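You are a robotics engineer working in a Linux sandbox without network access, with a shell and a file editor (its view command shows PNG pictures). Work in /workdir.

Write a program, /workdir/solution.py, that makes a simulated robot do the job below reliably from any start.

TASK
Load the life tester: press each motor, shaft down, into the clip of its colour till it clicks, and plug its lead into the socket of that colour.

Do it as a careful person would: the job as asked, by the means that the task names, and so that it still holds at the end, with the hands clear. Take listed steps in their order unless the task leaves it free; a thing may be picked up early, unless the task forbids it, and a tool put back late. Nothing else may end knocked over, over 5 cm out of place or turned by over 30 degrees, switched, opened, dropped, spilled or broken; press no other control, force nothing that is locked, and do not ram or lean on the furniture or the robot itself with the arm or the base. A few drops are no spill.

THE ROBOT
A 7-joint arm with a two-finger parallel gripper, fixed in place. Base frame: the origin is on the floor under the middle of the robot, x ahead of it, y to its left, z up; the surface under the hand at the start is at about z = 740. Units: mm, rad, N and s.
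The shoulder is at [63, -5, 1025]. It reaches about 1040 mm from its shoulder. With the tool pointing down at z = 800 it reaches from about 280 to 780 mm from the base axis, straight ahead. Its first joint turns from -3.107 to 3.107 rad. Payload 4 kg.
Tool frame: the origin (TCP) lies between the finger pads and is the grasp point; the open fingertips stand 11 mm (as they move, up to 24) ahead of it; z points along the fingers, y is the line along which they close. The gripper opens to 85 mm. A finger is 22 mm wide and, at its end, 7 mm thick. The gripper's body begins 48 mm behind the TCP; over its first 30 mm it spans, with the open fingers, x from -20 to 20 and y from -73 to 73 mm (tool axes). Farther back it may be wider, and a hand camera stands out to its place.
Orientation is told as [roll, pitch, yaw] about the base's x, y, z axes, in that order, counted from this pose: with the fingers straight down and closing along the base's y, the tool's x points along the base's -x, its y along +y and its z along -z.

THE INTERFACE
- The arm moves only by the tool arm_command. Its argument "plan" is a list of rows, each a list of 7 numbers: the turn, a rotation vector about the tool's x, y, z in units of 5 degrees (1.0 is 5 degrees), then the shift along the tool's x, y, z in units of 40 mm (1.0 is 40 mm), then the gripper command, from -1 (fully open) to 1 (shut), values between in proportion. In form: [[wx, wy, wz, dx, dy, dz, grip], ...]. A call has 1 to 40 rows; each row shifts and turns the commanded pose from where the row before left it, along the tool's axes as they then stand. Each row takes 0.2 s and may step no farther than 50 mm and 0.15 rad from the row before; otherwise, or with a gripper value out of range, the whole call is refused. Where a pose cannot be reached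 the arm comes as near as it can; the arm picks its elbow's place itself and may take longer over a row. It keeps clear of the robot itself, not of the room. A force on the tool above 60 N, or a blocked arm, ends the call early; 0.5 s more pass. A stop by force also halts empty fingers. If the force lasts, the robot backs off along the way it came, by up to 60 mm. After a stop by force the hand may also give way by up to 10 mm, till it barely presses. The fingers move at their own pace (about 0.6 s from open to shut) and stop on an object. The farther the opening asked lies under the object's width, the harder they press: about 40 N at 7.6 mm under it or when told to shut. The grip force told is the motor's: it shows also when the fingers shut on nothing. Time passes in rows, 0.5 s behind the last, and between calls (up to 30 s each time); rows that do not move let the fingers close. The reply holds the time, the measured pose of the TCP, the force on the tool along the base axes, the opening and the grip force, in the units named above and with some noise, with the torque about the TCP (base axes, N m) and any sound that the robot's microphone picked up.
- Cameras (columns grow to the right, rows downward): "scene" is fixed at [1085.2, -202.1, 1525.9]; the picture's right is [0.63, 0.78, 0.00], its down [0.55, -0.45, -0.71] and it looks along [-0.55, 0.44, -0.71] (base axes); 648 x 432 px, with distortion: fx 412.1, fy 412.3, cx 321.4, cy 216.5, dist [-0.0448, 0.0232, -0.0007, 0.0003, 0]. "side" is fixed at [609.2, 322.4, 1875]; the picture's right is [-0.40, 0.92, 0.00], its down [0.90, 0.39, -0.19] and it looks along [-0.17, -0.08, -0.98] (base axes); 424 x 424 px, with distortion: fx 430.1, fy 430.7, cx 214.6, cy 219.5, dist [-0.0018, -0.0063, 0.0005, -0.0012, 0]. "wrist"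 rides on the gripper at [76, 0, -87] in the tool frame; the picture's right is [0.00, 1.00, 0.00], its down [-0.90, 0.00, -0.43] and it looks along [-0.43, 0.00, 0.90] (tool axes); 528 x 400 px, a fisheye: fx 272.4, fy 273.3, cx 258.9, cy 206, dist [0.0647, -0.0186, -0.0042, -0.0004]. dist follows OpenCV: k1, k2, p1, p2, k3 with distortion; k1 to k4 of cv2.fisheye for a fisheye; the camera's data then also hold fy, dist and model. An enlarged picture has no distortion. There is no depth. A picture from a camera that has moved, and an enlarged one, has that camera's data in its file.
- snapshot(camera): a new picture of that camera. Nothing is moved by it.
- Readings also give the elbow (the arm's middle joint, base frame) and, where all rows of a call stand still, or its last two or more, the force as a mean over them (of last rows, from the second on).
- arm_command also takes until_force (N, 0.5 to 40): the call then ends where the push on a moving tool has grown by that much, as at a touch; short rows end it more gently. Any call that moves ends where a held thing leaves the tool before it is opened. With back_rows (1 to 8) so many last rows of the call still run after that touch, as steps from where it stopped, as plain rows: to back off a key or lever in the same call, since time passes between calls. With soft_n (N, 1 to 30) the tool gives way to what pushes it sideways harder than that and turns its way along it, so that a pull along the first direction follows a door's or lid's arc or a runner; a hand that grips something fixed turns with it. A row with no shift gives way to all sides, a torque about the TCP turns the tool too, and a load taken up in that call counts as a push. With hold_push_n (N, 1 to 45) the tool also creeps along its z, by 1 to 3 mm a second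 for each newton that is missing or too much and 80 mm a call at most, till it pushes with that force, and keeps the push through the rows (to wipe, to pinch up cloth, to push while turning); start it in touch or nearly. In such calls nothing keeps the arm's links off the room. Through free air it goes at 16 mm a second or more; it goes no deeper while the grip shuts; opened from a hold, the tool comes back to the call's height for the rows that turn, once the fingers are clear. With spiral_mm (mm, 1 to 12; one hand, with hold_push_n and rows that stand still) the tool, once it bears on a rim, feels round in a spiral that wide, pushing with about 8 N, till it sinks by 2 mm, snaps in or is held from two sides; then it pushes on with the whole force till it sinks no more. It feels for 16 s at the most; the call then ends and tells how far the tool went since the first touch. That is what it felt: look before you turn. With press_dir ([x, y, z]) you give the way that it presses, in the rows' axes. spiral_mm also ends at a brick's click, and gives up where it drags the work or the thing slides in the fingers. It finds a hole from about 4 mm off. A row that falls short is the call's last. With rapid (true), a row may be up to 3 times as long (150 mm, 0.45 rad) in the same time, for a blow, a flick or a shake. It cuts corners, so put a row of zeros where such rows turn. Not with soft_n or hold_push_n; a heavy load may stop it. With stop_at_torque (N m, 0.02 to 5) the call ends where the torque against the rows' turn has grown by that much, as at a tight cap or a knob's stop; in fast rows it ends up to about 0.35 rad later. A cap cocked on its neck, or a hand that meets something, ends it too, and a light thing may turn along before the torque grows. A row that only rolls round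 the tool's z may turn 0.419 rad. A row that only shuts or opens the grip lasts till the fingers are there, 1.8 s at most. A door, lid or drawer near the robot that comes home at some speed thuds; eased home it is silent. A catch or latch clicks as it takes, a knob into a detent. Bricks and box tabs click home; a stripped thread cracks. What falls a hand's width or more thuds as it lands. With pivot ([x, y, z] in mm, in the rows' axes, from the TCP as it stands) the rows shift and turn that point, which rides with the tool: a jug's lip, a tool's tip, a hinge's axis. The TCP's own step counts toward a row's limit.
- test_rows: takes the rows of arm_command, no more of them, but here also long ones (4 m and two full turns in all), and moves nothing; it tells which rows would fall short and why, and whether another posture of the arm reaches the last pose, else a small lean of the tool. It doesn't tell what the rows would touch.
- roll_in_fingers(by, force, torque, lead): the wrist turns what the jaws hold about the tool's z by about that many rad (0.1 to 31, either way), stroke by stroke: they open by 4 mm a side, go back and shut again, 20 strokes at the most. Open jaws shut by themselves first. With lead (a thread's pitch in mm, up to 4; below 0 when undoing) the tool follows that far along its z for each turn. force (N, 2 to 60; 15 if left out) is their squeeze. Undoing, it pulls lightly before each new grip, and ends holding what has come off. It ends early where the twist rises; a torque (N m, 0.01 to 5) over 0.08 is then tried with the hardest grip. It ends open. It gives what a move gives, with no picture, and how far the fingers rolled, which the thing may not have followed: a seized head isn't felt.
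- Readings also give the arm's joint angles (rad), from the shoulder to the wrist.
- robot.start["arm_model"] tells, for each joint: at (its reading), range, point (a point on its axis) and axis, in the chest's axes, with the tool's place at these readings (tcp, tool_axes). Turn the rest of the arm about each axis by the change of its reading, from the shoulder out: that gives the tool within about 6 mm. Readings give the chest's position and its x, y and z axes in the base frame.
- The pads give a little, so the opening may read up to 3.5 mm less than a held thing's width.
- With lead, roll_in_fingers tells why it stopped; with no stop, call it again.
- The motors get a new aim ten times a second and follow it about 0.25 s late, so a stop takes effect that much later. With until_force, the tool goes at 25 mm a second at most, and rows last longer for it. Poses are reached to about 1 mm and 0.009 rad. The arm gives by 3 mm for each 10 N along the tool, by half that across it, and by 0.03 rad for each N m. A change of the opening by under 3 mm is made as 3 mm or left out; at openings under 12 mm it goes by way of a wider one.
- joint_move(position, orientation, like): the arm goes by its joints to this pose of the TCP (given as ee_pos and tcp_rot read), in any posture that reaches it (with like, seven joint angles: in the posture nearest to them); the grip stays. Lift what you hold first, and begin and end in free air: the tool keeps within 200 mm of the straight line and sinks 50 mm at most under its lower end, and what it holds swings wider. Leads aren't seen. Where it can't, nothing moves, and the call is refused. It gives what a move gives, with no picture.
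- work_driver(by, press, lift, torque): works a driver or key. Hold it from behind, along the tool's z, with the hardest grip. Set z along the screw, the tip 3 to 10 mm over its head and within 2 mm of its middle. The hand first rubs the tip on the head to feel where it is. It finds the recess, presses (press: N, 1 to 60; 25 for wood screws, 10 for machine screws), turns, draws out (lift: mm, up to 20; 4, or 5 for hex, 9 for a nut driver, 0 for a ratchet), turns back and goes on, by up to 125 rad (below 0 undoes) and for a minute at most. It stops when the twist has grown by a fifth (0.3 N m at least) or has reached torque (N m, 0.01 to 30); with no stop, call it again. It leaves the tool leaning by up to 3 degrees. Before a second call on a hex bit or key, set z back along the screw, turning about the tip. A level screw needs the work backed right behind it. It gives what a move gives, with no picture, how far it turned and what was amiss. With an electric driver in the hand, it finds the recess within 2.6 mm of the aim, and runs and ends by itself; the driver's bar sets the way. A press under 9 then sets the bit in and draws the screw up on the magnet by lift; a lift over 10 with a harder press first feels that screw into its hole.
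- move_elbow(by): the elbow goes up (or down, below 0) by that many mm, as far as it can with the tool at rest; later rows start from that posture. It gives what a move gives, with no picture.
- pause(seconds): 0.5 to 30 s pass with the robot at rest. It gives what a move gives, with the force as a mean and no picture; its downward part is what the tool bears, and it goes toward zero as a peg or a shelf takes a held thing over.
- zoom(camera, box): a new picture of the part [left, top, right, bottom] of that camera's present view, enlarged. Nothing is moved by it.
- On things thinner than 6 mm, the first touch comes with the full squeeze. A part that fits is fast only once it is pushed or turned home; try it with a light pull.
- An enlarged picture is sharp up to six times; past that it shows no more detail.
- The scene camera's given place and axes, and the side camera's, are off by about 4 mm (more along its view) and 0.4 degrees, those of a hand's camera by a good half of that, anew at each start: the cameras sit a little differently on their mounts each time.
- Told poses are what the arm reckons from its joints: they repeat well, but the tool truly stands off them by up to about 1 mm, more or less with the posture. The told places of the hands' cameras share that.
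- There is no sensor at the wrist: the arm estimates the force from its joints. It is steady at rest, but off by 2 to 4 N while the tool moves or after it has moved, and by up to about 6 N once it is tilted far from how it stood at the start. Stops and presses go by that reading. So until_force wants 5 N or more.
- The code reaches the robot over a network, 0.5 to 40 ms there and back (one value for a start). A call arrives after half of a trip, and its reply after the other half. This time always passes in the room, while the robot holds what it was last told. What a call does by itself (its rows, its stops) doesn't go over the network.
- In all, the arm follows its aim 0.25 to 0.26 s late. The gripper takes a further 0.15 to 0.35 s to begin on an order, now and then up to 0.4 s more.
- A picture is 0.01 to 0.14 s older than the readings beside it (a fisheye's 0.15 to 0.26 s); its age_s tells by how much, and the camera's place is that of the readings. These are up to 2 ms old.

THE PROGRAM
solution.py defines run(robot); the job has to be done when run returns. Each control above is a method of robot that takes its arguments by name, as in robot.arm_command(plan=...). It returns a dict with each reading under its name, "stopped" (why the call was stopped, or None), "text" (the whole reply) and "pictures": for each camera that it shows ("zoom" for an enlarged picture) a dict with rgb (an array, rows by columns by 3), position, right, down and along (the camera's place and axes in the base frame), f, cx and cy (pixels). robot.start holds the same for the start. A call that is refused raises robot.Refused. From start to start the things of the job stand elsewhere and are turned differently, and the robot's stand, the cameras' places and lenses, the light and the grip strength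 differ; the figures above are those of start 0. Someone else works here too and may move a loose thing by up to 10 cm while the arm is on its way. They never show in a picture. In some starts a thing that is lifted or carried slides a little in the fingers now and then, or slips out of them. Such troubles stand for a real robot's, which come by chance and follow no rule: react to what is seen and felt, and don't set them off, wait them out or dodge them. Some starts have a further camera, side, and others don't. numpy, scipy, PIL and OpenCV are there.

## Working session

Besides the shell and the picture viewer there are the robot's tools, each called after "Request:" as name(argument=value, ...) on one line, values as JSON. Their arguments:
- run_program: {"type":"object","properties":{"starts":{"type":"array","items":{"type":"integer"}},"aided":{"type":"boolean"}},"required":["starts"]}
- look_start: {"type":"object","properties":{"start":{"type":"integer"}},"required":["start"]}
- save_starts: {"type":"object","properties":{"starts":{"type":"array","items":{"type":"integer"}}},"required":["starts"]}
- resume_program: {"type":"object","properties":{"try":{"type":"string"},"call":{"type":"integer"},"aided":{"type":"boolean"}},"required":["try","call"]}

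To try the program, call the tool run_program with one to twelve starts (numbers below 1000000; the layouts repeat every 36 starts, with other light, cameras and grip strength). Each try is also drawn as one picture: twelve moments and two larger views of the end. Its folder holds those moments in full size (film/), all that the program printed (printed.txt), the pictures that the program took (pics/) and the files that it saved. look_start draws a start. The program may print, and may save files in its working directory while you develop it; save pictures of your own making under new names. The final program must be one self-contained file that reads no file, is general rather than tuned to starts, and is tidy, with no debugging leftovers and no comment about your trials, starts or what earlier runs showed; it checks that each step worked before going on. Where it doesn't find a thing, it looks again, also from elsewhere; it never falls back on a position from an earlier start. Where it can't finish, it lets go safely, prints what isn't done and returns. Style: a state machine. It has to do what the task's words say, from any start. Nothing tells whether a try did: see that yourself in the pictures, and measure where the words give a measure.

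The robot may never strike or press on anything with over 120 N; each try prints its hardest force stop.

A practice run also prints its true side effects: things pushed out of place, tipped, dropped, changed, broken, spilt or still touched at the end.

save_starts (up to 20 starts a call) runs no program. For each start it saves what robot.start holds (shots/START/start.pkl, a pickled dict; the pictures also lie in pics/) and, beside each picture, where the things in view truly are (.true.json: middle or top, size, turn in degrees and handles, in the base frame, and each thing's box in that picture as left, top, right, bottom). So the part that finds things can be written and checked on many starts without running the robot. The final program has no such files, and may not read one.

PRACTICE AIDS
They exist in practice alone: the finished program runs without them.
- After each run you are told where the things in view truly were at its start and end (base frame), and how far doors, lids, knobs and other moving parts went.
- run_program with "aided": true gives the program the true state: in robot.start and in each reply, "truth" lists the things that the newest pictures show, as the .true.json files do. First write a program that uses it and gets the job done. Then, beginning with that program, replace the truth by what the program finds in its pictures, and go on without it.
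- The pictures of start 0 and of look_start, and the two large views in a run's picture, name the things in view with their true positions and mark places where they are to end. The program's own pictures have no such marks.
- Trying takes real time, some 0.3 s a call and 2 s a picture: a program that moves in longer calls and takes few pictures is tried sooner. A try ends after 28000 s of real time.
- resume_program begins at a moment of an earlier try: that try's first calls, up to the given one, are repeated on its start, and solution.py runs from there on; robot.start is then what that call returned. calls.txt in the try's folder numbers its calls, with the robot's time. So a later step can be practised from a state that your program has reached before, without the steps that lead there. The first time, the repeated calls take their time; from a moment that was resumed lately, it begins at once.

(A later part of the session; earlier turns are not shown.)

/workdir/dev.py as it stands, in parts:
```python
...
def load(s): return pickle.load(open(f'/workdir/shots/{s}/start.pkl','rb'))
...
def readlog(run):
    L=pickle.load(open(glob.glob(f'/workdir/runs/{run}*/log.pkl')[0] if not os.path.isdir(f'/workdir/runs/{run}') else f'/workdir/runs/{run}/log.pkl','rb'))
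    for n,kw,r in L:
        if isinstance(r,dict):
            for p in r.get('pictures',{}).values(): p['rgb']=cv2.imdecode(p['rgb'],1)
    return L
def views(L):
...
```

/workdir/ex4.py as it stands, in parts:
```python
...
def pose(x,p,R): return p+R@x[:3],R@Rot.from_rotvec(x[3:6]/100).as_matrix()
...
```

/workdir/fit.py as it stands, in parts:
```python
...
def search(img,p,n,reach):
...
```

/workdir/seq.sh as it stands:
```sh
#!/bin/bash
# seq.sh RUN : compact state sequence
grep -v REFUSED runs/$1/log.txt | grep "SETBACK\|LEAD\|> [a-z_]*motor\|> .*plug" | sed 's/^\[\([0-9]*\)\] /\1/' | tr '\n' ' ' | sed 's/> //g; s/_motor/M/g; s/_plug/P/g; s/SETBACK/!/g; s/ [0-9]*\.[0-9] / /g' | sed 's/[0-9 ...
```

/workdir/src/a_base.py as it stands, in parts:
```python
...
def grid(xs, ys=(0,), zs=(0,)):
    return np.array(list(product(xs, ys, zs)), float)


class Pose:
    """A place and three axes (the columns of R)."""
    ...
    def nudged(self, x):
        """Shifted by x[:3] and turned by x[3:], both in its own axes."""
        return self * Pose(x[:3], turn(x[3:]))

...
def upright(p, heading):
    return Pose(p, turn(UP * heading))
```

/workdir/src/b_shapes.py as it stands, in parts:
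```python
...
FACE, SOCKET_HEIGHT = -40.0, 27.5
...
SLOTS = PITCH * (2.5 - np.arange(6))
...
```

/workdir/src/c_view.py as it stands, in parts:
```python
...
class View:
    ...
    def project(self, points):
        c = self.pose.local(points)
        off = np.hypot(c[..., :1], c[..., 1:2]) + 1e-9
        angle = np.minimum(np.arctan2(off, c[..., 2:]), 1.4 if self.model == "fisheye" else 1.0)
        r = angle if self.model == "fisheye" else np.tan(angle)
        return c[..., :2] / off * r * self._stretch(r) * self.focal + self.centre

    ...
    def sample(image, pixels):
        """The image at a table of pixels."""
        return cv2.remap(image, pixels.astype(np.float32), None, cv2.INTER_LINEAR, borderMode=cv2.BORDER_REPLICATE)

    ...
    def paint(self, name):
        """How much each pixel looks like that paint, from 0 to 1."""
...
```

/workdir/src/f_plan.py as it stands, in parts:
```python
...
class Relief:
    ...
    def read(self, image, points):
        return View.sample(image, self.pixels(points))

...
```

View /workdir/tmp/a.png

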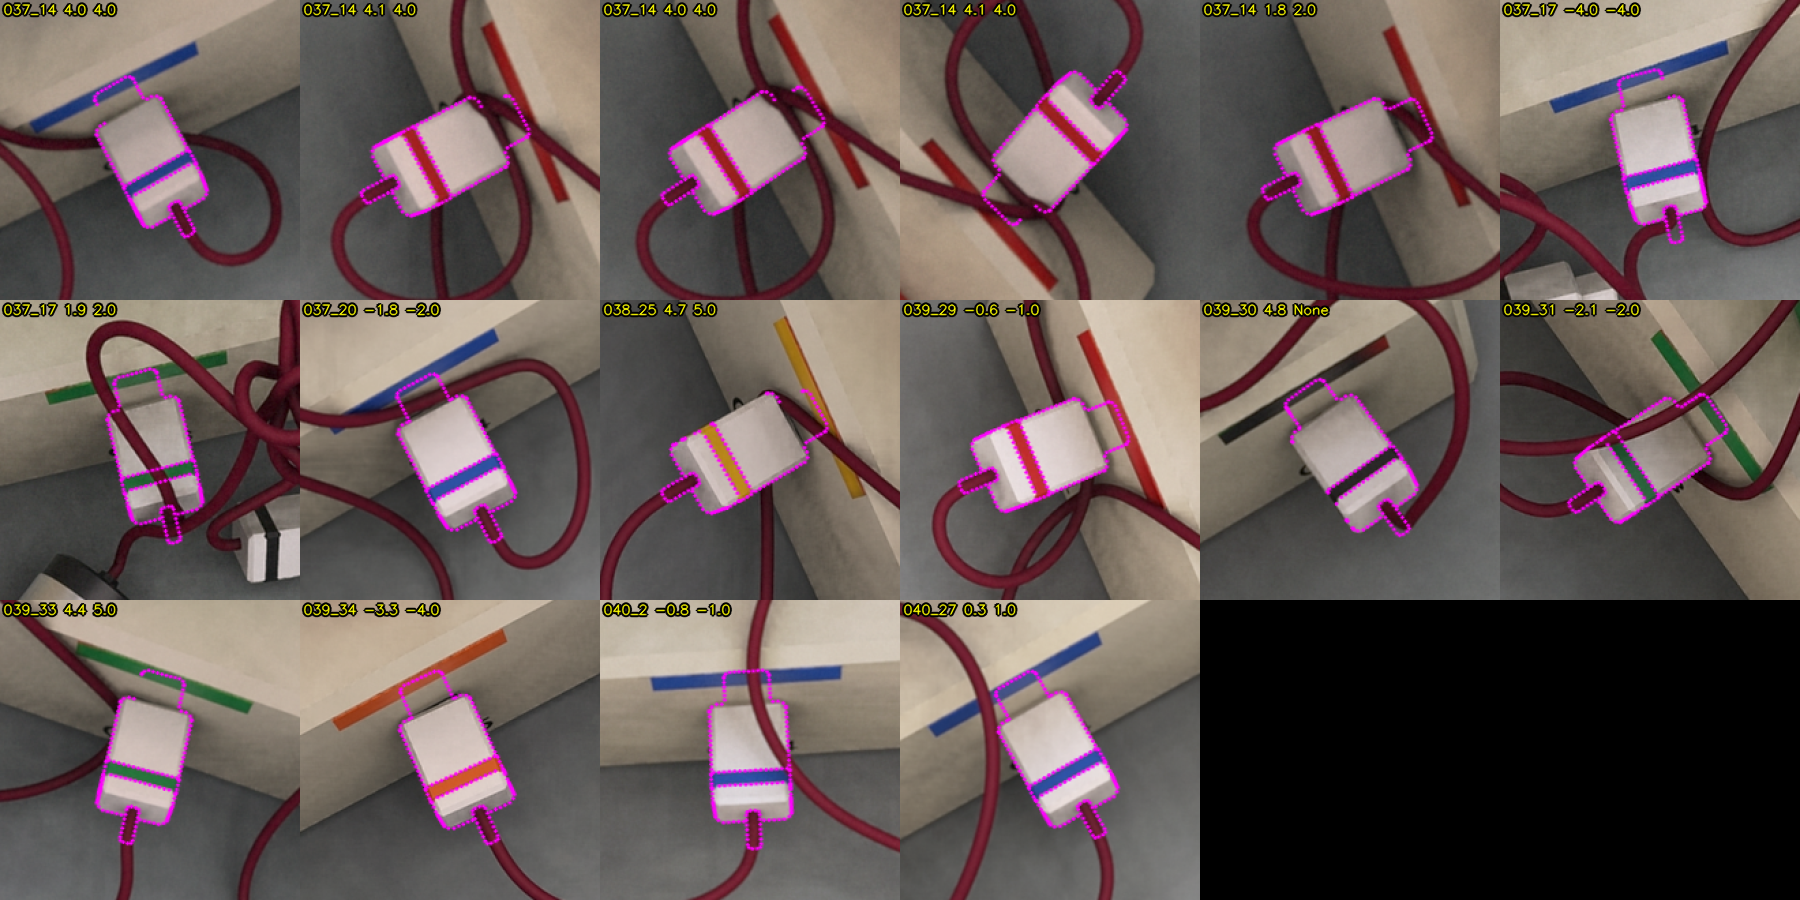

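```bash
cd /workdir && cat > t44.py <<'E'
exec(open('dev.py').read())
for run,col in (('039_start34','orange'),('037_start17','blue'),('037_start17','green')):
    L=readlog(run); last=None; out=[]
    for k,(n,kw,r) in enumerate(L):
        if isinstance(r,dict):
            for x in r.get('truth') or []:
                if x['name'].startswith(col+'-') and (x['centre'],x['yaw'])!=last: last=(x['centre'],x['yaw']); out.append((k,*last))
    print(run,col,out[-6:])
E
python t44.py; grep -n "heard" runs/039_start34/log.txt | cut -c1-110 | tail -30; ./seq.sh 039_start34 | cut -c1-1500
```

```text
039_start34 orange [(225, [586.0, -293.0, 767.0], -89.0), (227, [585.0, -293.0, 767.0], -90.0), (228, [591.0, -292.0, 767.0], -90.0), (229, [599.0, -293.0, 767.0], -90.0), (230, [603.0, -293.0, 767.0], -90.0), (453, [603.0, -292.0, 766.0], -94.0)]
037_start17 blue [(1035, [554.0, 298.0, 768.0], -49.0), (1052, [553.0, 298.0, 768.0], -49.0), (1065, [553.0, 298.0, 768.0], -50.0), (1066, [553.0, 298.0, 768.0], -49.0), (1081, [553.0, 298.0, 768.0], -50.0), (1082, [553.0, 298.0, 768.0], -49.0)]
037_start17 green [(766, [511.0, 342.0, 768.0], 135.0), (821, [511.0, 342.0, 768.0], 136.0), (1065, [511.0, 342.0, 768.0], 137.0), (1067, [511.0, 342.0, 768.0], 136.0), (1081, [511.0, 342.0, 768.0], 137.0), (1096, [511.0, 342.0, 767.0], 137.0)]
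58:[105]   ! heard: snap
80:[130]   ! heard: snap | stopped in row 13: the force on the tool changed by as much as was asked; the comma
123:[190]   ! heard: snap
156:[230]   ! heard: snap | stopped in row 14: the force on the tool changed by as much as was asked; the comm
186:[272]   ! heard: snap
257:[415]   ! heard: snap | stopped in row 15: the force on the tool changed by as much as was asked; the comm
280:[438]   ! heard: snap | stopped in row 14: the force on the tool changed by as much as was asked; the comm
333:[497]   ! heard: snap | stopped in row 14: the force on the tool changed by as much as was asked; the comm
373:[556]   ! heard: snap | stopped in row 15: the force on the tool changed by as much as was asked; the comm
395:[577]   ! heard: snap | stopped in row 13: the force on the tool changed by as much as was asked; the comm
465:[679]   ! heard: snap | stopped in row 15: the force on the tool changed by as much as was asked; the comm
488:[702]   ! heard: snap | stopped in row 14: the force on the tool changed by as much as was asked; the comm
24findM 27planM 39layM 43findM 47planM 57carryM 60standM 66! black dropped 66findM OKM 112findP OKP 132findM 136planM 146layM 150findM OKM 197findP 201planP 207carryP 212! orange dropped 212findP OKP 232findM OKM 279findP 301! blue plug not found 301findP 322! blue plug not found 322findP 343! blue plug not found 343turnM 354pressM 375findM OKM 418findP OKP 440findP 447planP 453shiftP 458findP 462planP 469! blue missed 469findP 473planP 477! blue missed 477findP OKP 499findM 503planM 513layM 517findM OKM 559findP OKP 579findM 583planM 590! red missed 590findM 594planM 594LEAD ACROSS 594findP 600hoistM 612layM 616findM 626planM 636layM 640! red moved again 640findM OKM 682findP OKP 
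```

```bash
cd /workdir && sed -n '145,160p;270,312p' runs/039_start34/log.txt | cut -c1-170; python - <<'E'
exec(open('dev.py').read())
L=readlog('039_start34')
for k,(n,kw,r) in enumerate(L):
    if isinstance(r,dict) and 228<k<470:
        for x in r.get('truth') or []:
            if x['name'].startswith('orange-'): print(k,x['centre'],x['yaw'],end=' | ')
E
tail -30 runs/039_start34/printed.txt
```

```text
[221] down [-0.2  0.  -0.2] [ 0.9 -0.1  0.7]
[222] width 14.8
[222] > carry_plug
[225] > insert_plug
[226] in_fingers [19.1  9.5] [19.4  9.7] [-0.3  0.1 -0.5] -0.0
[226] reach -4.7
[226] insert socket [-1.3 -0.4 -0.3] 0.99 lead False
[226]   can [6.] [13.4]
[229]   ! stopped in row 10: the force on the tool changed by as much as was asked; the commanded pose now lies on the row's line, as far along as the tool got
[229]   entered [ 4.2 -0.2  0.2] [-0.9  0.4  0.7]
[229]   entered [ 4.2 -0.2  0.2] [-0.9  0.4  0.7]
[230]   ! heard: snap | stopped in row 14: the force on the tool changed by as much as was asked; the commanded pose now lies on the row's line, as far along as the tool 
[230]   push [ 595.7 -293.5  788.4] [-1.4  0.7  1.7] True
[230]   push [ 595.7 -293.5  788.4] [-1.4  0.7  1.7] True
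[230]   eased [ 595.7 -293.5  788.4] [-1.4  0.7  1.7] True
[230] > plugged
[430] width 15.2
[430] > carry_plug
[433] > insert_plug
[434] in_fingers [6.4 3.9] [19.3  9.7] [2.8 0.  1.2] -0.01
[434] reach -8.1
[434] insert socket [-1.4 -0.5 -0.2] 0.8 lead False
[434]   can [6.] [16.9]
[437]   ! stopped in row 9: the force on the tool changed by as much as was asked; the commanded pose now lies on the row's line, as far along as the tool got
[437]   entered [1.8 0.  0.7] [ 0.6  0.6 -0.3]
[437]   entered [1.8 0.  0.7] [ 0.6  0.6 -0.3]
[438]   ! heard: snap | stopped in row 14: the force on the tool changed by as much as was asked; the commanded pose now lies on the row's line, as far along as the tool 
[438]   push [ 592.  -169.3  787.1] [-0.5  1.   0.7] True
[438]   push [ 592.  -169.3  787.1] [-0.5  1.   0.7] True
[438]   eased [ 592.  -169.3  787.1] [-0.5  1.   0.7] True
[438] > plugged
[440] truth [([603.0, -169.0, 767.0], -90.0)] 0
[440] > choose
[440] > find_plug
[444] plug blue (array([-70.8, -15.1, -63.6]), 1.08, -1.55) 0.98
[447] plug blue (array([-70.9, -15.2, -63.7]), 1.08, -1.56) 0.96
[447] > plan_plug
[447] plan blue 6 2.0 [21.  12.   3.   3.1  0.   0.4] turn -1.1 lean -3.14
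[450] hover [ 0.9  0.6 -0.3] 747.0 pitch 0.4 roll -1.57 0.96
[452] down [ 0.1 -1.4  1.1] [2.4 1.2 2.9]
[453] width 12.0
[453] > shift_plug
[458] > moved_aside
[458] > choose
[458] > find_plug
[462] plug blue (array([-87.5,  -2.5, -63.7]), 0.92, -1.56) 0.96
[462] > plan_plug
[462] plan blue 7 1.2 [27.  -5.   3.2  3.1  0.   0. ] turn -4.1 lean 0.0
[465] hover [ 1.1  0.8 -0.3] 747.1 pitch 0.4 roll 1.57 0.84
[467] down [ 0.1 -0.1 -0.4] [1.5 1.3 0.5]
[468] width 12.0
[468] > missed
[469] SETBACK blue missed 26.8
[469] > choose
[469] > find_plug
[473] plug blue (array([-87.9,  -3.6, -63.6]), 0.94, -1.53) 0.96
[473] > plan_plug
[473] plan blue 7 1.9 [21.  -5.   3.2  3.1  0.  -0.2] turn -4.1 lean 0.0
[476] hover [0. 0. 0.] 746.9 pitch 0.39 roll -1.53 0.0
229 [599.0, -293.0, 767.0] -90.0 | 230 [603.0, -293.0, 767.0] -90.0 | 231 [603.0, -293.0, 767.0] -90.0 | 232 [603.0, -293.0, 767.0] -90.0 | 233 [603.0, -293.0, 767.0] -90.0 | 234 [603.0, -293.0, 767.0] -90.0 | 235 [603.0, -293.0, 767.0] -90.0 | 236 [603.0, -293.0, 767.0] -90.0 | 237 [603.0, -293.0, 767.0] -90.0 | 238 [603.0, -293.0, 767.0] -90.0 | 239 [603.0, -293.0, 767.0] -90.0 | 240 [603.0, -293.0, 767.0] -90.0 | 241 [603.0, -293.0, 767.0] -90.0 | 242 [603.0, -293.0, 767.0] -90.0 | 243 [603.0, -293.0, 767.0] -90.0 | 244 [603.0, -293.0, 767.0] -90.0 | 245 [603.0, -293.0, 767.0] -90.0 | 246 [603.0, -293.0, 767.0] -90.0 | 247 [603.0, -293.0, 767.0] -90.0 | 248 [603.0, -293.0, 767.0] -90.0 | 249 [603.0, -293.0, 767.0] -90.0 | 250 [603.0, -293.0, 767.0] -90.0 | 251 [603.0, -293.0, 767.0] -90.0 | 252 [603.0, -293.0, 767.0] -90.0 | 253 [603.0, -293.0, 767.0] -90.0 | 254 [603.0, -293.0, 767.0] -90.0 | 255 [603.0, -293.0, 767.0] -90.0 | 256 [603.0, -293.0, 767.0] -90.0 | 257 [603.0, -293.0, 767.0] -90.0 | 258 [603.0, -293.0, 767.0] -90.0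 | 259 [603.0, -293.0, 767.0] -90.0 | 260 [603.0, -293.0, 767.0] -90.0 | 261 [603.0, -293.0, 767.0] -90.0 | 262 [603.0, -293.0, 767.0] -90.0 | 263 [603.0, -293.0, 767.0] -90.0 | 264 [603.0, -293.0, 767.0] -90.0 | 265 [603.0, -293.0, 767.0] -90.0 | 266 [603.0, -293.0, 767.0] -90.0 | 267 [603.0, -293.0, 767.0] -90.0 | 268 [603.0, -293.0, 767.0] -90.0 | 269 [603.0, -293.0, 767.0] -90.0 | 270 [603.0, -293.0, 767.0] -90.0 | 271 [603.0, -293.0, 767.0] -90.0 | 272 [603.0, -293.0, 767.0] -90.0 | 273 [603.0, -293.0, 767.0] -90.0 | 274 [603.0, -293.0, 767.0] -90.0 | 275 [603.0, -293.0, 767.0] -90.0 | 276 [603.0, -293.0, 767.0] -90.0 | 277 [603.0, -293.0, 767.0] -90.0 | 278 [603.0, -293.0, 767.0] -90.0 | 279 [603.0, -293.0, 767.0] -90.0 | 280 [603.0, -293.0, 767.0] -90.0 | 281 [603.0, -293.0, 767.0] -90.0 | 282 [603.0, -293.0, 767.0] -90.0 | 283 [603.0, -293.0, 767.0] -90.0 | 284 [603.0, -293.0, 767.0] -90.0 | 285 [603.0, -293.0, 767.0] -90.0 | 286 [603.0, -293.0, 767.0] -90.0 | 287 [603.0, -293.0, 767.0] -90.0 | 288 [603.0, -293.0, 767.0] -90.0 | 289 [603.0, -293.0, 767.0] -90.0 | 290 [603.0, -293.0, 767.0] -90.0 | 291 [603.0, -293.0, 767.0] -90.0 | 292 [603.0, -293.0, 767.0] -90.0 | 293 [603.0, -293.0, 767.0] -90.0 | 294 [603.0, -293.0, 767.0] -90.0 | 295 [603.0, -293.0, 767.0] -90.0 | 296 [603.0, -293.0, 767.0] -90.0 | 297 [603.0, -293.0, 767.0] -90.0 | 298 [603.0, -293.0, 767.0] -90.0 | 299 [603.0, -293.0, 767.0] -90.0 | 300 [603.0, -293.0, 767.0] -90.0 | 301 [603.0, -293.0, 767.0] -90.0 | 302 [603.0, -293.0, 767.0] -90.0 | 303 [603.0, -293.0, 767.0] -90.0 | 304 [603.0, -293.0, 767.0] -90.0 | 305 [603.0, -293.0, 767.0] -90.0 | 306 [603.0, -293.0, 767.0] -90.0 | 307 [603.0, -293.0, 767.0] -90.0 | 308 [603.0, -293.0, 767.0] -90.0 | 309 [603.0, -293.0, 767.0] -90.0 | 310 [603.0, -293.0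, 767.0] -90.0 | 311 [603.0, -293.0, 767.0] -90.0 | 312 [603.0, -293.0, 767.0] -90.0 | 313 [603.0, -293.0, 767.0] -90.0 | 314 [603.0, -293.0, 767.0] -90.0 | 315 [603.0, -293.0, 767.0] -90.0 | 316 [603.0, -293.0, 767.0] -90.0 | 317 [603.0, -293.0, 767.0] -90.0 | 318 [603.0, -293.0, 767.0] -90.0 | 319 [603.0, -293.0, 767.0] -90.0 | 320 [603.0, -293.0, 767.0] -90.0 | 321 [603.0, -293.0, 767.0] -90.0 | 322 [603.0, -293.0, 767.0] -90.0 | 323 [603.0, -293.0, 767.0] -90.0 | 324 [603.0, -293.0, 767.0] -90.0 | 325 [603.0, -293.0, 767.0] -90.0 | 326 [603.0, -293.0, 767.0] -90.0 | 327 [603.0, -293.0, 767.0] -90.0 | 328 [603.0, -293.0, 767.0] -90.0 | 329 [603.0, -293.0, 767.0] -90.0 | 330 [603.0, -293.0, 767.0] -90.0 | 331 [603.0, -293.0, 767.0] -90.0 | 332 [603.0, -293.0, 767.0] -90.0 | 333 [603.0, -293.0, 767.0] -90.0 | 334 [603.0, -293.0, 767.0] -90.0 | 335 [603.0, -293.0, 767.0] -90.0 | 336 [603.0, -293.0, 767.0] -90.0 | 337 [603.0, -293.0, 767.0] -90.0 | 338 [603.0, -293.0, 767.0] -90.0 | 339 [603.0, -293.0, 767.0] -90.0 | 340 [603.0, -293.0, 767.0] -90.0 | 341 [603.0, -293.0, 767.0] -90.0 | 342 [603.0, -293.0, 767.0] -90.0 | 343 [603.0, -293.0, 767.0] -90.0 | 344 [603.0, -293.0, 767.0] -90.0 | 345 [603.0, -293.0, 767.0] -90.0 | 346 [603.0, -293.0, 767.0] -90.0 | 347 [603.0, -293.0, 767.0] -90.0 | 348 [603.0, -293.0, 767.0] -90.0 | 349 [603.0, -293.0, 767.0] -90.0 | 350 [603.0, -293.0, 767.0] -90.0 | 351 [603.0, -293.0, 767.0] -90.0 | 352 [603.0, -293.0, 767.0] -90.0 | 353 [603.0, -293.0, 767.0] -90.0 | 354 [603.0, -293.0, 767.0] -90.0 | 355 [603.0, -293.0, 767.0] -90.0 | 356 [603.0, -293.0, 767.0] -90.0 | 357 [603.0, -293.0, 767.0] -90.0 | 358 [603.0, -293.0, 767.0] -90.0 | 359 [603.0, -293.0, 767.0] -90.0 | 360 [603.0, -293.0, 767.0] -90.0 | 361 [603.0, -293.0, 767.0] -90.0 |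 362 [603.0, -293.0, 767.0] -90.0 | 363 [603.0, -293.0, 767.0] -90.0 | 364 [603.0, -293.0, 767.0] -90.0 | 365 [603.0, -293.0, 767.0] -90.0 | 366 [603.0, -293.0, 767.0] -90.0 | 367 [603.0, -293.0, 767.0] -90.0 | 368 [603.0, -293.0, 767.0] -90.0 | 369 [603.0, -293.0, 767.0] -90.0 | 370 [603.0, -293.0, 767.0] -90.0 | 371 [603.0, -293.0, 767.0] -90.0 | 372 [603.0, -293.0, 767.0] -90.0 | 373 [603.0, -293.0, 767.0] -90.0 | 374 [603.0, -293.0, 767.0] -90.0 | 375 [603.0, -293.0, 767.0] -90.0 | 376 [603.0, -293.0, 767.0] -90.0 | 377 [603.0, -293.0, 767.0] -90.0 | 378 [603.0, -293.0, 767.0] -90.0 | 379 [603.0, -293.0, 767.0] -90.0 | 380 [603.0, -293.0, 767.0] -90.0 | 381 [603.0, -293.0, 767.0] -90.0 | 382 [603.0, -293.0, 767.0] -90.0 | 383 [603.0, -293.0, 767.0] -90.0 | 384 [603.0, -293.0, 767.0] -90.0 | 385 [603.0, -293.0, 767.0] -90.0 | 386 [603.0, -293.0, 767.0] -90.0 | 387 [603.0, -293.0, 767.0] -90.0 | 388 [603.0, -293.0, 767.0] -90.0 | 389 [603.0, -293.0, 767.0] -90.0 | 390 [603.0, -293.0, 767.0] -90.0 | 391 [603.0, -293.0, 767.0] -90.0 | 392 [603.0, -293.0, 767.0] -90.0 | 393 [603.0, -293.0, 767.0] -90.0 | 394 [603.0, -293.0, 767.0] -90.0 | 395 [603.0, -293.0, 767.0] -90.0 | 396 [603.0, -293.0, 767.0] -90.0 | 397 [603.0, -293.0, 767.0] -90.0 | 398 [603.0, -293.0, 767.0] -90.0 | 399 [603.0, -293.0, 767.0] -90.0 | 400 [603.0, -293.0, 767.0] -90.0 | 401 [603.0, -293.0, 767.0] -90.0 | 402 [603.0, -293.0, 767.0] -90.0 | 403 [603.0, -293.0, 767.0] -90.0 | 404 [603.0, -293.0, 767.0] -90.0 | 405 [603.0, -293.0, 767.0] -90.0 | 406 [603.0, -293.0, 767.0] -90.0 | 407 [603.0, -293.0, 767.0] -90.0 | 408 [603.0, -293.0, 767.0] -90.0 | 409 [603.0, -293.0, 767.0] -90.0 | 410 [603.0, -293.0, 767.0] -90.0 | 411 [603.0, -293.0, 767.0] -90.0 | 412 [603.0, -293.0, 767.0] -90.0 | 413 [603.0, -293.0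, 767.0] -90.0 | 414 [603.0, -293.0, 767.0] -90.0 | 415 [603.0, -293.0, 767.0] -90.0 | 416 [603.0, -293.0, 767.0] -90.0 | 417 [603.0, -293.0, 767.0] -90.0 | 418 [603.0, -293.0, 767.0] -90.0 | 419 [603.0, -293.0, 767.0] -90.0 | 420 [603.0, -293.0, 767.0] -90.0 | 421 [603.0, -293.0, 767.0] -90.0 | 422 [603.0, -293.0, 767.0] -90.0 | 423 [603.0, -293.0, 767.0] -90.0 | 424 [603.0, -293.0, 767.0] -90.0 | 425 [603.0, -293.0, 767.0] -90.0 | 426 [603.0, -293.0, 767.0] -90.0 | 427 [603.0, -293.0, 767.0] -90.0 | 428 [603.0, -293.0, 767.0] -90.0 | 429 [603.0, -293.0, 767.0] -90.0 | 430 [603.0, -293.0, 767.0] -90.0 | 431 [603.0, -293.0, 767.0] -90.0 | 432 [603.0, -293.0, 767.0] -90.0 | 433 [603.0, -293.0, 767.0] -90.0 | 434 [603.0, -293.0, 767.0] -90.0 | 435 [603.0, -293.0, 767.0] -90.0 | 436 [603.0, -293.0, 767.0] -90.0 | 437 [603.0, -293.0, 767.0] -90.0 | 438 [603.0, -293.0, 767.0] -90.0 | 439 [603.0, -293.0, 767.0] -90.0 | 440 [603.0, -293.0, 767.0] -90.0 | 441 [603.0, -293.0, 767.0] -90.0 | 442 [603.0, -293.0, 767.0] -90.0 | 443 [603.0, -293.0, 767.0] -90.0 | 444 [603.0, -293.0, 767.0] -90.0 | 445 [603.0, -293.0, 767.0] -90.0 | 446 [603.0, -293.0, 767.0] -90.0 | 447 [603.0, -293.0, 767.0] -90.0 | 448 [603.0, -293.0, 767.0] -90.0 | 449 [603.0, -293.0, 767.0] -90.0 | 450 [603.0, -293.0, 767.0] -90.0 | 451 [603.0, -293.0, 767.0] -90.0 | 452 [603.0, -293.0, 767.0] -90.0 | 453 [603.0, -292.0, 766.0] -94.0 | 454 [603.0, -292.0, 766.0] -94.0 | 455 [603.0, -292.0, 766.0] -94.0 | 456 [603.0, -292.0, 766.0] -94.0 | 457 [603.0, -292.0, 766.0] -94.0 | 458 [603.0, -292.0, 766.0] -94.0 | 459 [603.0, -292.0, 766.0] -94.0 | 460 [603.0, -292.0, 766.0] -94.0 | 461 [603.0, -292.0, 766.0] -94.0 | 462 [603.0, -292.0, 766.0] -94.0 | 463 [603.0, -292.0, 766.0] -94.0 | 464 [603.0, -292.0, 766.0] -94.0 |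 465 [603.0, -292.0, 766.0] -94.0 | 466 [603.0, -292.0, 766.0] -94.0 | 467 [603.0, -292.0, 766.0] -94.0 | 468 [603.0, -292.0, 766.0] -94.0 | 469 [603.0, -292.0, 766.0] -94.0 | calls 724 setbacks ['black dropped 38.0', 'orange dropped 26.8', 'blue plug not found 36.4', 'blue plug not found 36.4', 'blue plug not found 36.4', 'blue missed 26.8', 'blue missed 20.8', 'red missed 44.8', 'red moved again 38.4']
```

```bash
cd /workdir && cat mkres.py; cat ed.py; tail -22 runs/039_start34/log.txt | cut -c1-120; tail -3 runs/039_start34/calls.txt | cut -c1-150; grep -n "inspect" runs/039_start33/log.txt | head -2;  grep -n "inspect" runs/038_start25/log.txt | head -2; grep -n "inspect" runs/037_start14/log.txt | head -2
```

```text
# mkres.py RUN COLOUR STAGES 'python run in run() with job defined; must set state'   (STAGES e.g. 333000 in the order r,y,g,b,o,k)
exec(open('/workdir/dev.py').read())
run=sys.argv[1]; cachef=f'tmp/tester_{run}.pkl'; L=readlog(run); st=L[0][2]
if not os.path.exists(cachef):
    class R:
        class Refused(Exception): pass
        start=st; k=0
        def __getattr__(s,name):
            def call(**kw):
                R.k+=1; n,_,r=L[R.k]; assert n==name,(R.k,n,name)
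                if isinstance(r,str): raise R.Refused(r)
                return r
            return call
    j=Job(R()); j.find_tester(); t=j.tester
    pickle.dump((t.pose.p.tolist(),t.pose.R.tolist(),{k:float(v) for k,v in t.clips.items()},{k:float(v) for k,v in t.sockets.items()},j.arm.camera.tolist(),np.median(j.arm.tints,0).tolist(),[c.colour for c in j.channels]),open(cachef,'wb'))
S=pickle.load(open(cachef,'rb')); w=st['pictures']['wrist']; WR={k:np.asarray(w[k]).tolist() for k in ('f','fy','cx','cy','dist','model')}
s=''.join(open(f).read() for f in sorted(glob.glob('src/[a-y]_*.py')))+f'''
def run(robot):
    S={S!r}
    robot.start['pictures']={{'wrist':dict(rgb=np.zeros((400,528,3),np.uint8),position=[0,0,0],right=[1,0,0],down=[0,1,0],along=[0,0,1],**{WR!r})}}
    job=Job(robot); arm=job.arm; arm.camera=np.array(S[4]); arm.tints=[np.array(S[5])]; arm.opening=arm.width if arm.width>26 else 0
    job.tester=Tester(Pose(*S[:2]),S[2],S[3]); job.relief=Relief(job.tester); job.planner=Planner(arm.joints,job.tester,job.relief)
    job.channels.sort(key=lambda c:S[6].index(c.colour))
    for c in job.channels:
        c.stage=int({sys.argv[3]!r}[('red','yellow','green','blue','orange','black').index(c.colour)])
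        if c.colour=={sys.argv[2]!r}: job.channel=c
    stop=lambda: job.channel.stage==PLUGGED or job.channel.setbacks>3
    state=job.choose
    {sys.argv[4] if len(sys.argv)>4 else ''}
    while state and not stop():
        dbg('>',state.__name__); state=state()
'''+open('src/z_log.py').read()
open('solution.py','w').write(s)
def sub(path, old, new, n=1):
    path='/workdir/src/'+path
    s=open(path).read(); assert s.count(old)==n, (path, old, s.count(old)); open(path,'w').write(s.replace(old,new))
def between(path, a, b, new):
    path='/workdir/src/'+path
    s=open(path).read(); assert s.count(a)==1, (a, s.count(a)); i=s.index(a); j=s.index(b,i); open(path,'w').write(s[:i]+new+s[j:])
[702] > plugged
[704] truth [([603.0, -45.0, 767.0], 90.0)] 0
[704] > choose
[704] > inspect
[708] seen black 0.78 0.5 0.72
[708] > choose
[708] > inspect
[711] seen orange 0.75 1.5 0.66
[711] > choose
[711] > inspect
[714] seen blue 0.76 0.5 0.74
[714] > choose
[714] > inspect
[717] seen green 0.73 0.3 0.73
[717] > choose
[717] > inspect
[720] seen yellow 0.78 0.5 0.74
[720] > choose
[720] > inspect
[723] seen red 0.71 0.3 0.73
[723] > choose
[723] > inspect
719 1671.6 s joint_move
720 1672.4 s arm_command
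721 1672.4 s zoom
372:[524] > inspect
375:[528] > inspect
356:[462] > inspect
359:[466] > inspect
345:[455] > inspect
347:[459] > inspect
```

```bash
cd /workdir && rm -rf src_old8 && cp -r src src_old8 && cat > t45.py <<'E'
exec(open('dev.py').read())
rows=pickle.load(open('tmp/ins.pkl','rb')); out=[]
for run in sorted({r[0] for r in rows}):
    T=open('runs/'+run+'/log.txt').read().split('\n')
    m=re.findall(r"array\(\[(.*?)\]\), ([-\d.]+),",[t for t in T if '] tester' in t][-1])
    p=np.mean([[float(x) for x in a.split(',')] for a,_ in m],0); h=np.mean([float(b) for _,b in m]); pose=upright([*p[:2],810.5],h)
    V={v.k:v for v in views(readlog(run))}
    for r in rows:
        if r[0]!=run: continue
        v=V[r[1]]; t=[t for t in T if t.startswith(f'[{r[1]}] insert socket')][0]; off=np.array(re.search(r'socket \[(.*?)\]',t)[1].split(),float)
        j=int(np.argmin([np.linalg.norm(pose([FACE,y,-43])-v.tool.p) for y in SLOTS]))
        s=pose.nudged([FACE,SLOTS[j],-43,0,0,0]); s=Pose(s(off),s.R)
        px=v.project(s(grid([-2],np.arange(-9,9.1),np.arange(-7,7.1)))[None])
        both=np.maximum(v.paint('lead'),v.paint('red'))
        c=[int((v.sample(both,px)>th).sum()) for th in (0.55,0.35)]
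        if max(c)>0: print(run[2:],r[1],r[3][0],c,r[4],end=' | ')
E
python t45.py
```

```text
7_start14 301 8 [8, 11] 4.0 | 7_start14 447 29 [34, 44] 4.0 | 7_start17 623 34 [36, 47] 0.0 | 7_start17 686 20 [22, 30] 0.0 | 7_start20 381 31 [33, 41] -2.0 | 7_start20 591 33 [39, 40] 0.0 | 8_start17 855 33 [36, 48] 0.0 | 8_start21 391 30 [32, 43] 0.0 | 8_start22 464 14 [17, 34] 0.0 | 8_start23 185 66 [68, 71] 0.0 | 8_start23 629 17 [22, 24] 0.0 | 8_start25 378 4 [6, 18] 5.0 | 9_start27 541 0 [0, 3] 0.0 | 9_start29 431 0 [0, 3] -1.0 | 9_start30 132 0 [0, 2] ? | 9_start31 494 27 [28, 37] -2.0 | 9_start33 436 1 [1, 9] 5.0 | 9_start34 126 2 [2, 6] ? | 0_start11 435 7 [8, 12] 0.0 | 0_start2 797 32 [36, 38] None | 0_start2 853 53 [66, 69] None | 0_start2 904 27 [34, 41] 0.0 | 0_start27 512 22 [24, 34] 0.0 | 0_start3 354 5 [5, 6] 0.0 | 0_start34 128 3 [3, 6] ? | 
```

```bash
cd /workdir && sed -i "s/both=np.maximum(v.paint('lead'),v.paint('red'))/both=v.paint('lead')/; s/(0.55,0.35)/(0.3,0.2)/" t45.py && python t45.py
```

```text
7_start14 301 8 [10, 11] 4.0 | 7_start14 447 29 [46, 47] 4.0 | 7_start17 623 34 [45, 48] 0.0 | 7_start17 686 20 [29, 31] 0.0 | 7_start20 381 31 [41, 45] -2.0 | 7_start20 591 33 [34, 35] 0.0 | 8_start17 855 33 [45, 47] 0.0 | 8_start21 391 30 [39, 40] 0.0 | 8_start22 464 14 [33, 36] 0.0 | 8_start23 185 66 [69, 70] 0.0 | 8_start23 629 17 [19, 19] 0.0 | 8_start25 378 4 [18, 21] 5.0 | 9_start27 541 0 [0, 3] 0.0 | 9_start30 125 0 [0, 5] None | 9_start30 132 0 [2, 11] ? | 9_start31 494 27 [33, 36] -2.0 | 9_start33 436 1 [13, 16] 5.0 | 9_start34 126 2 [5, 8] ? | 0_start11 435 7 [12, 13] 0.0 | 0_start2 797 32 [34, 36] None | 0_start2 853 53 [58, 63] None | 0_start2 904 27 [32, 35] 0.0 | 0_start27 512 22 [33, 35] 0.0 | 0_start3 354 5 [6, 8] 0.0 | 0_start34 128 3 [6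, 6] ? | 
```

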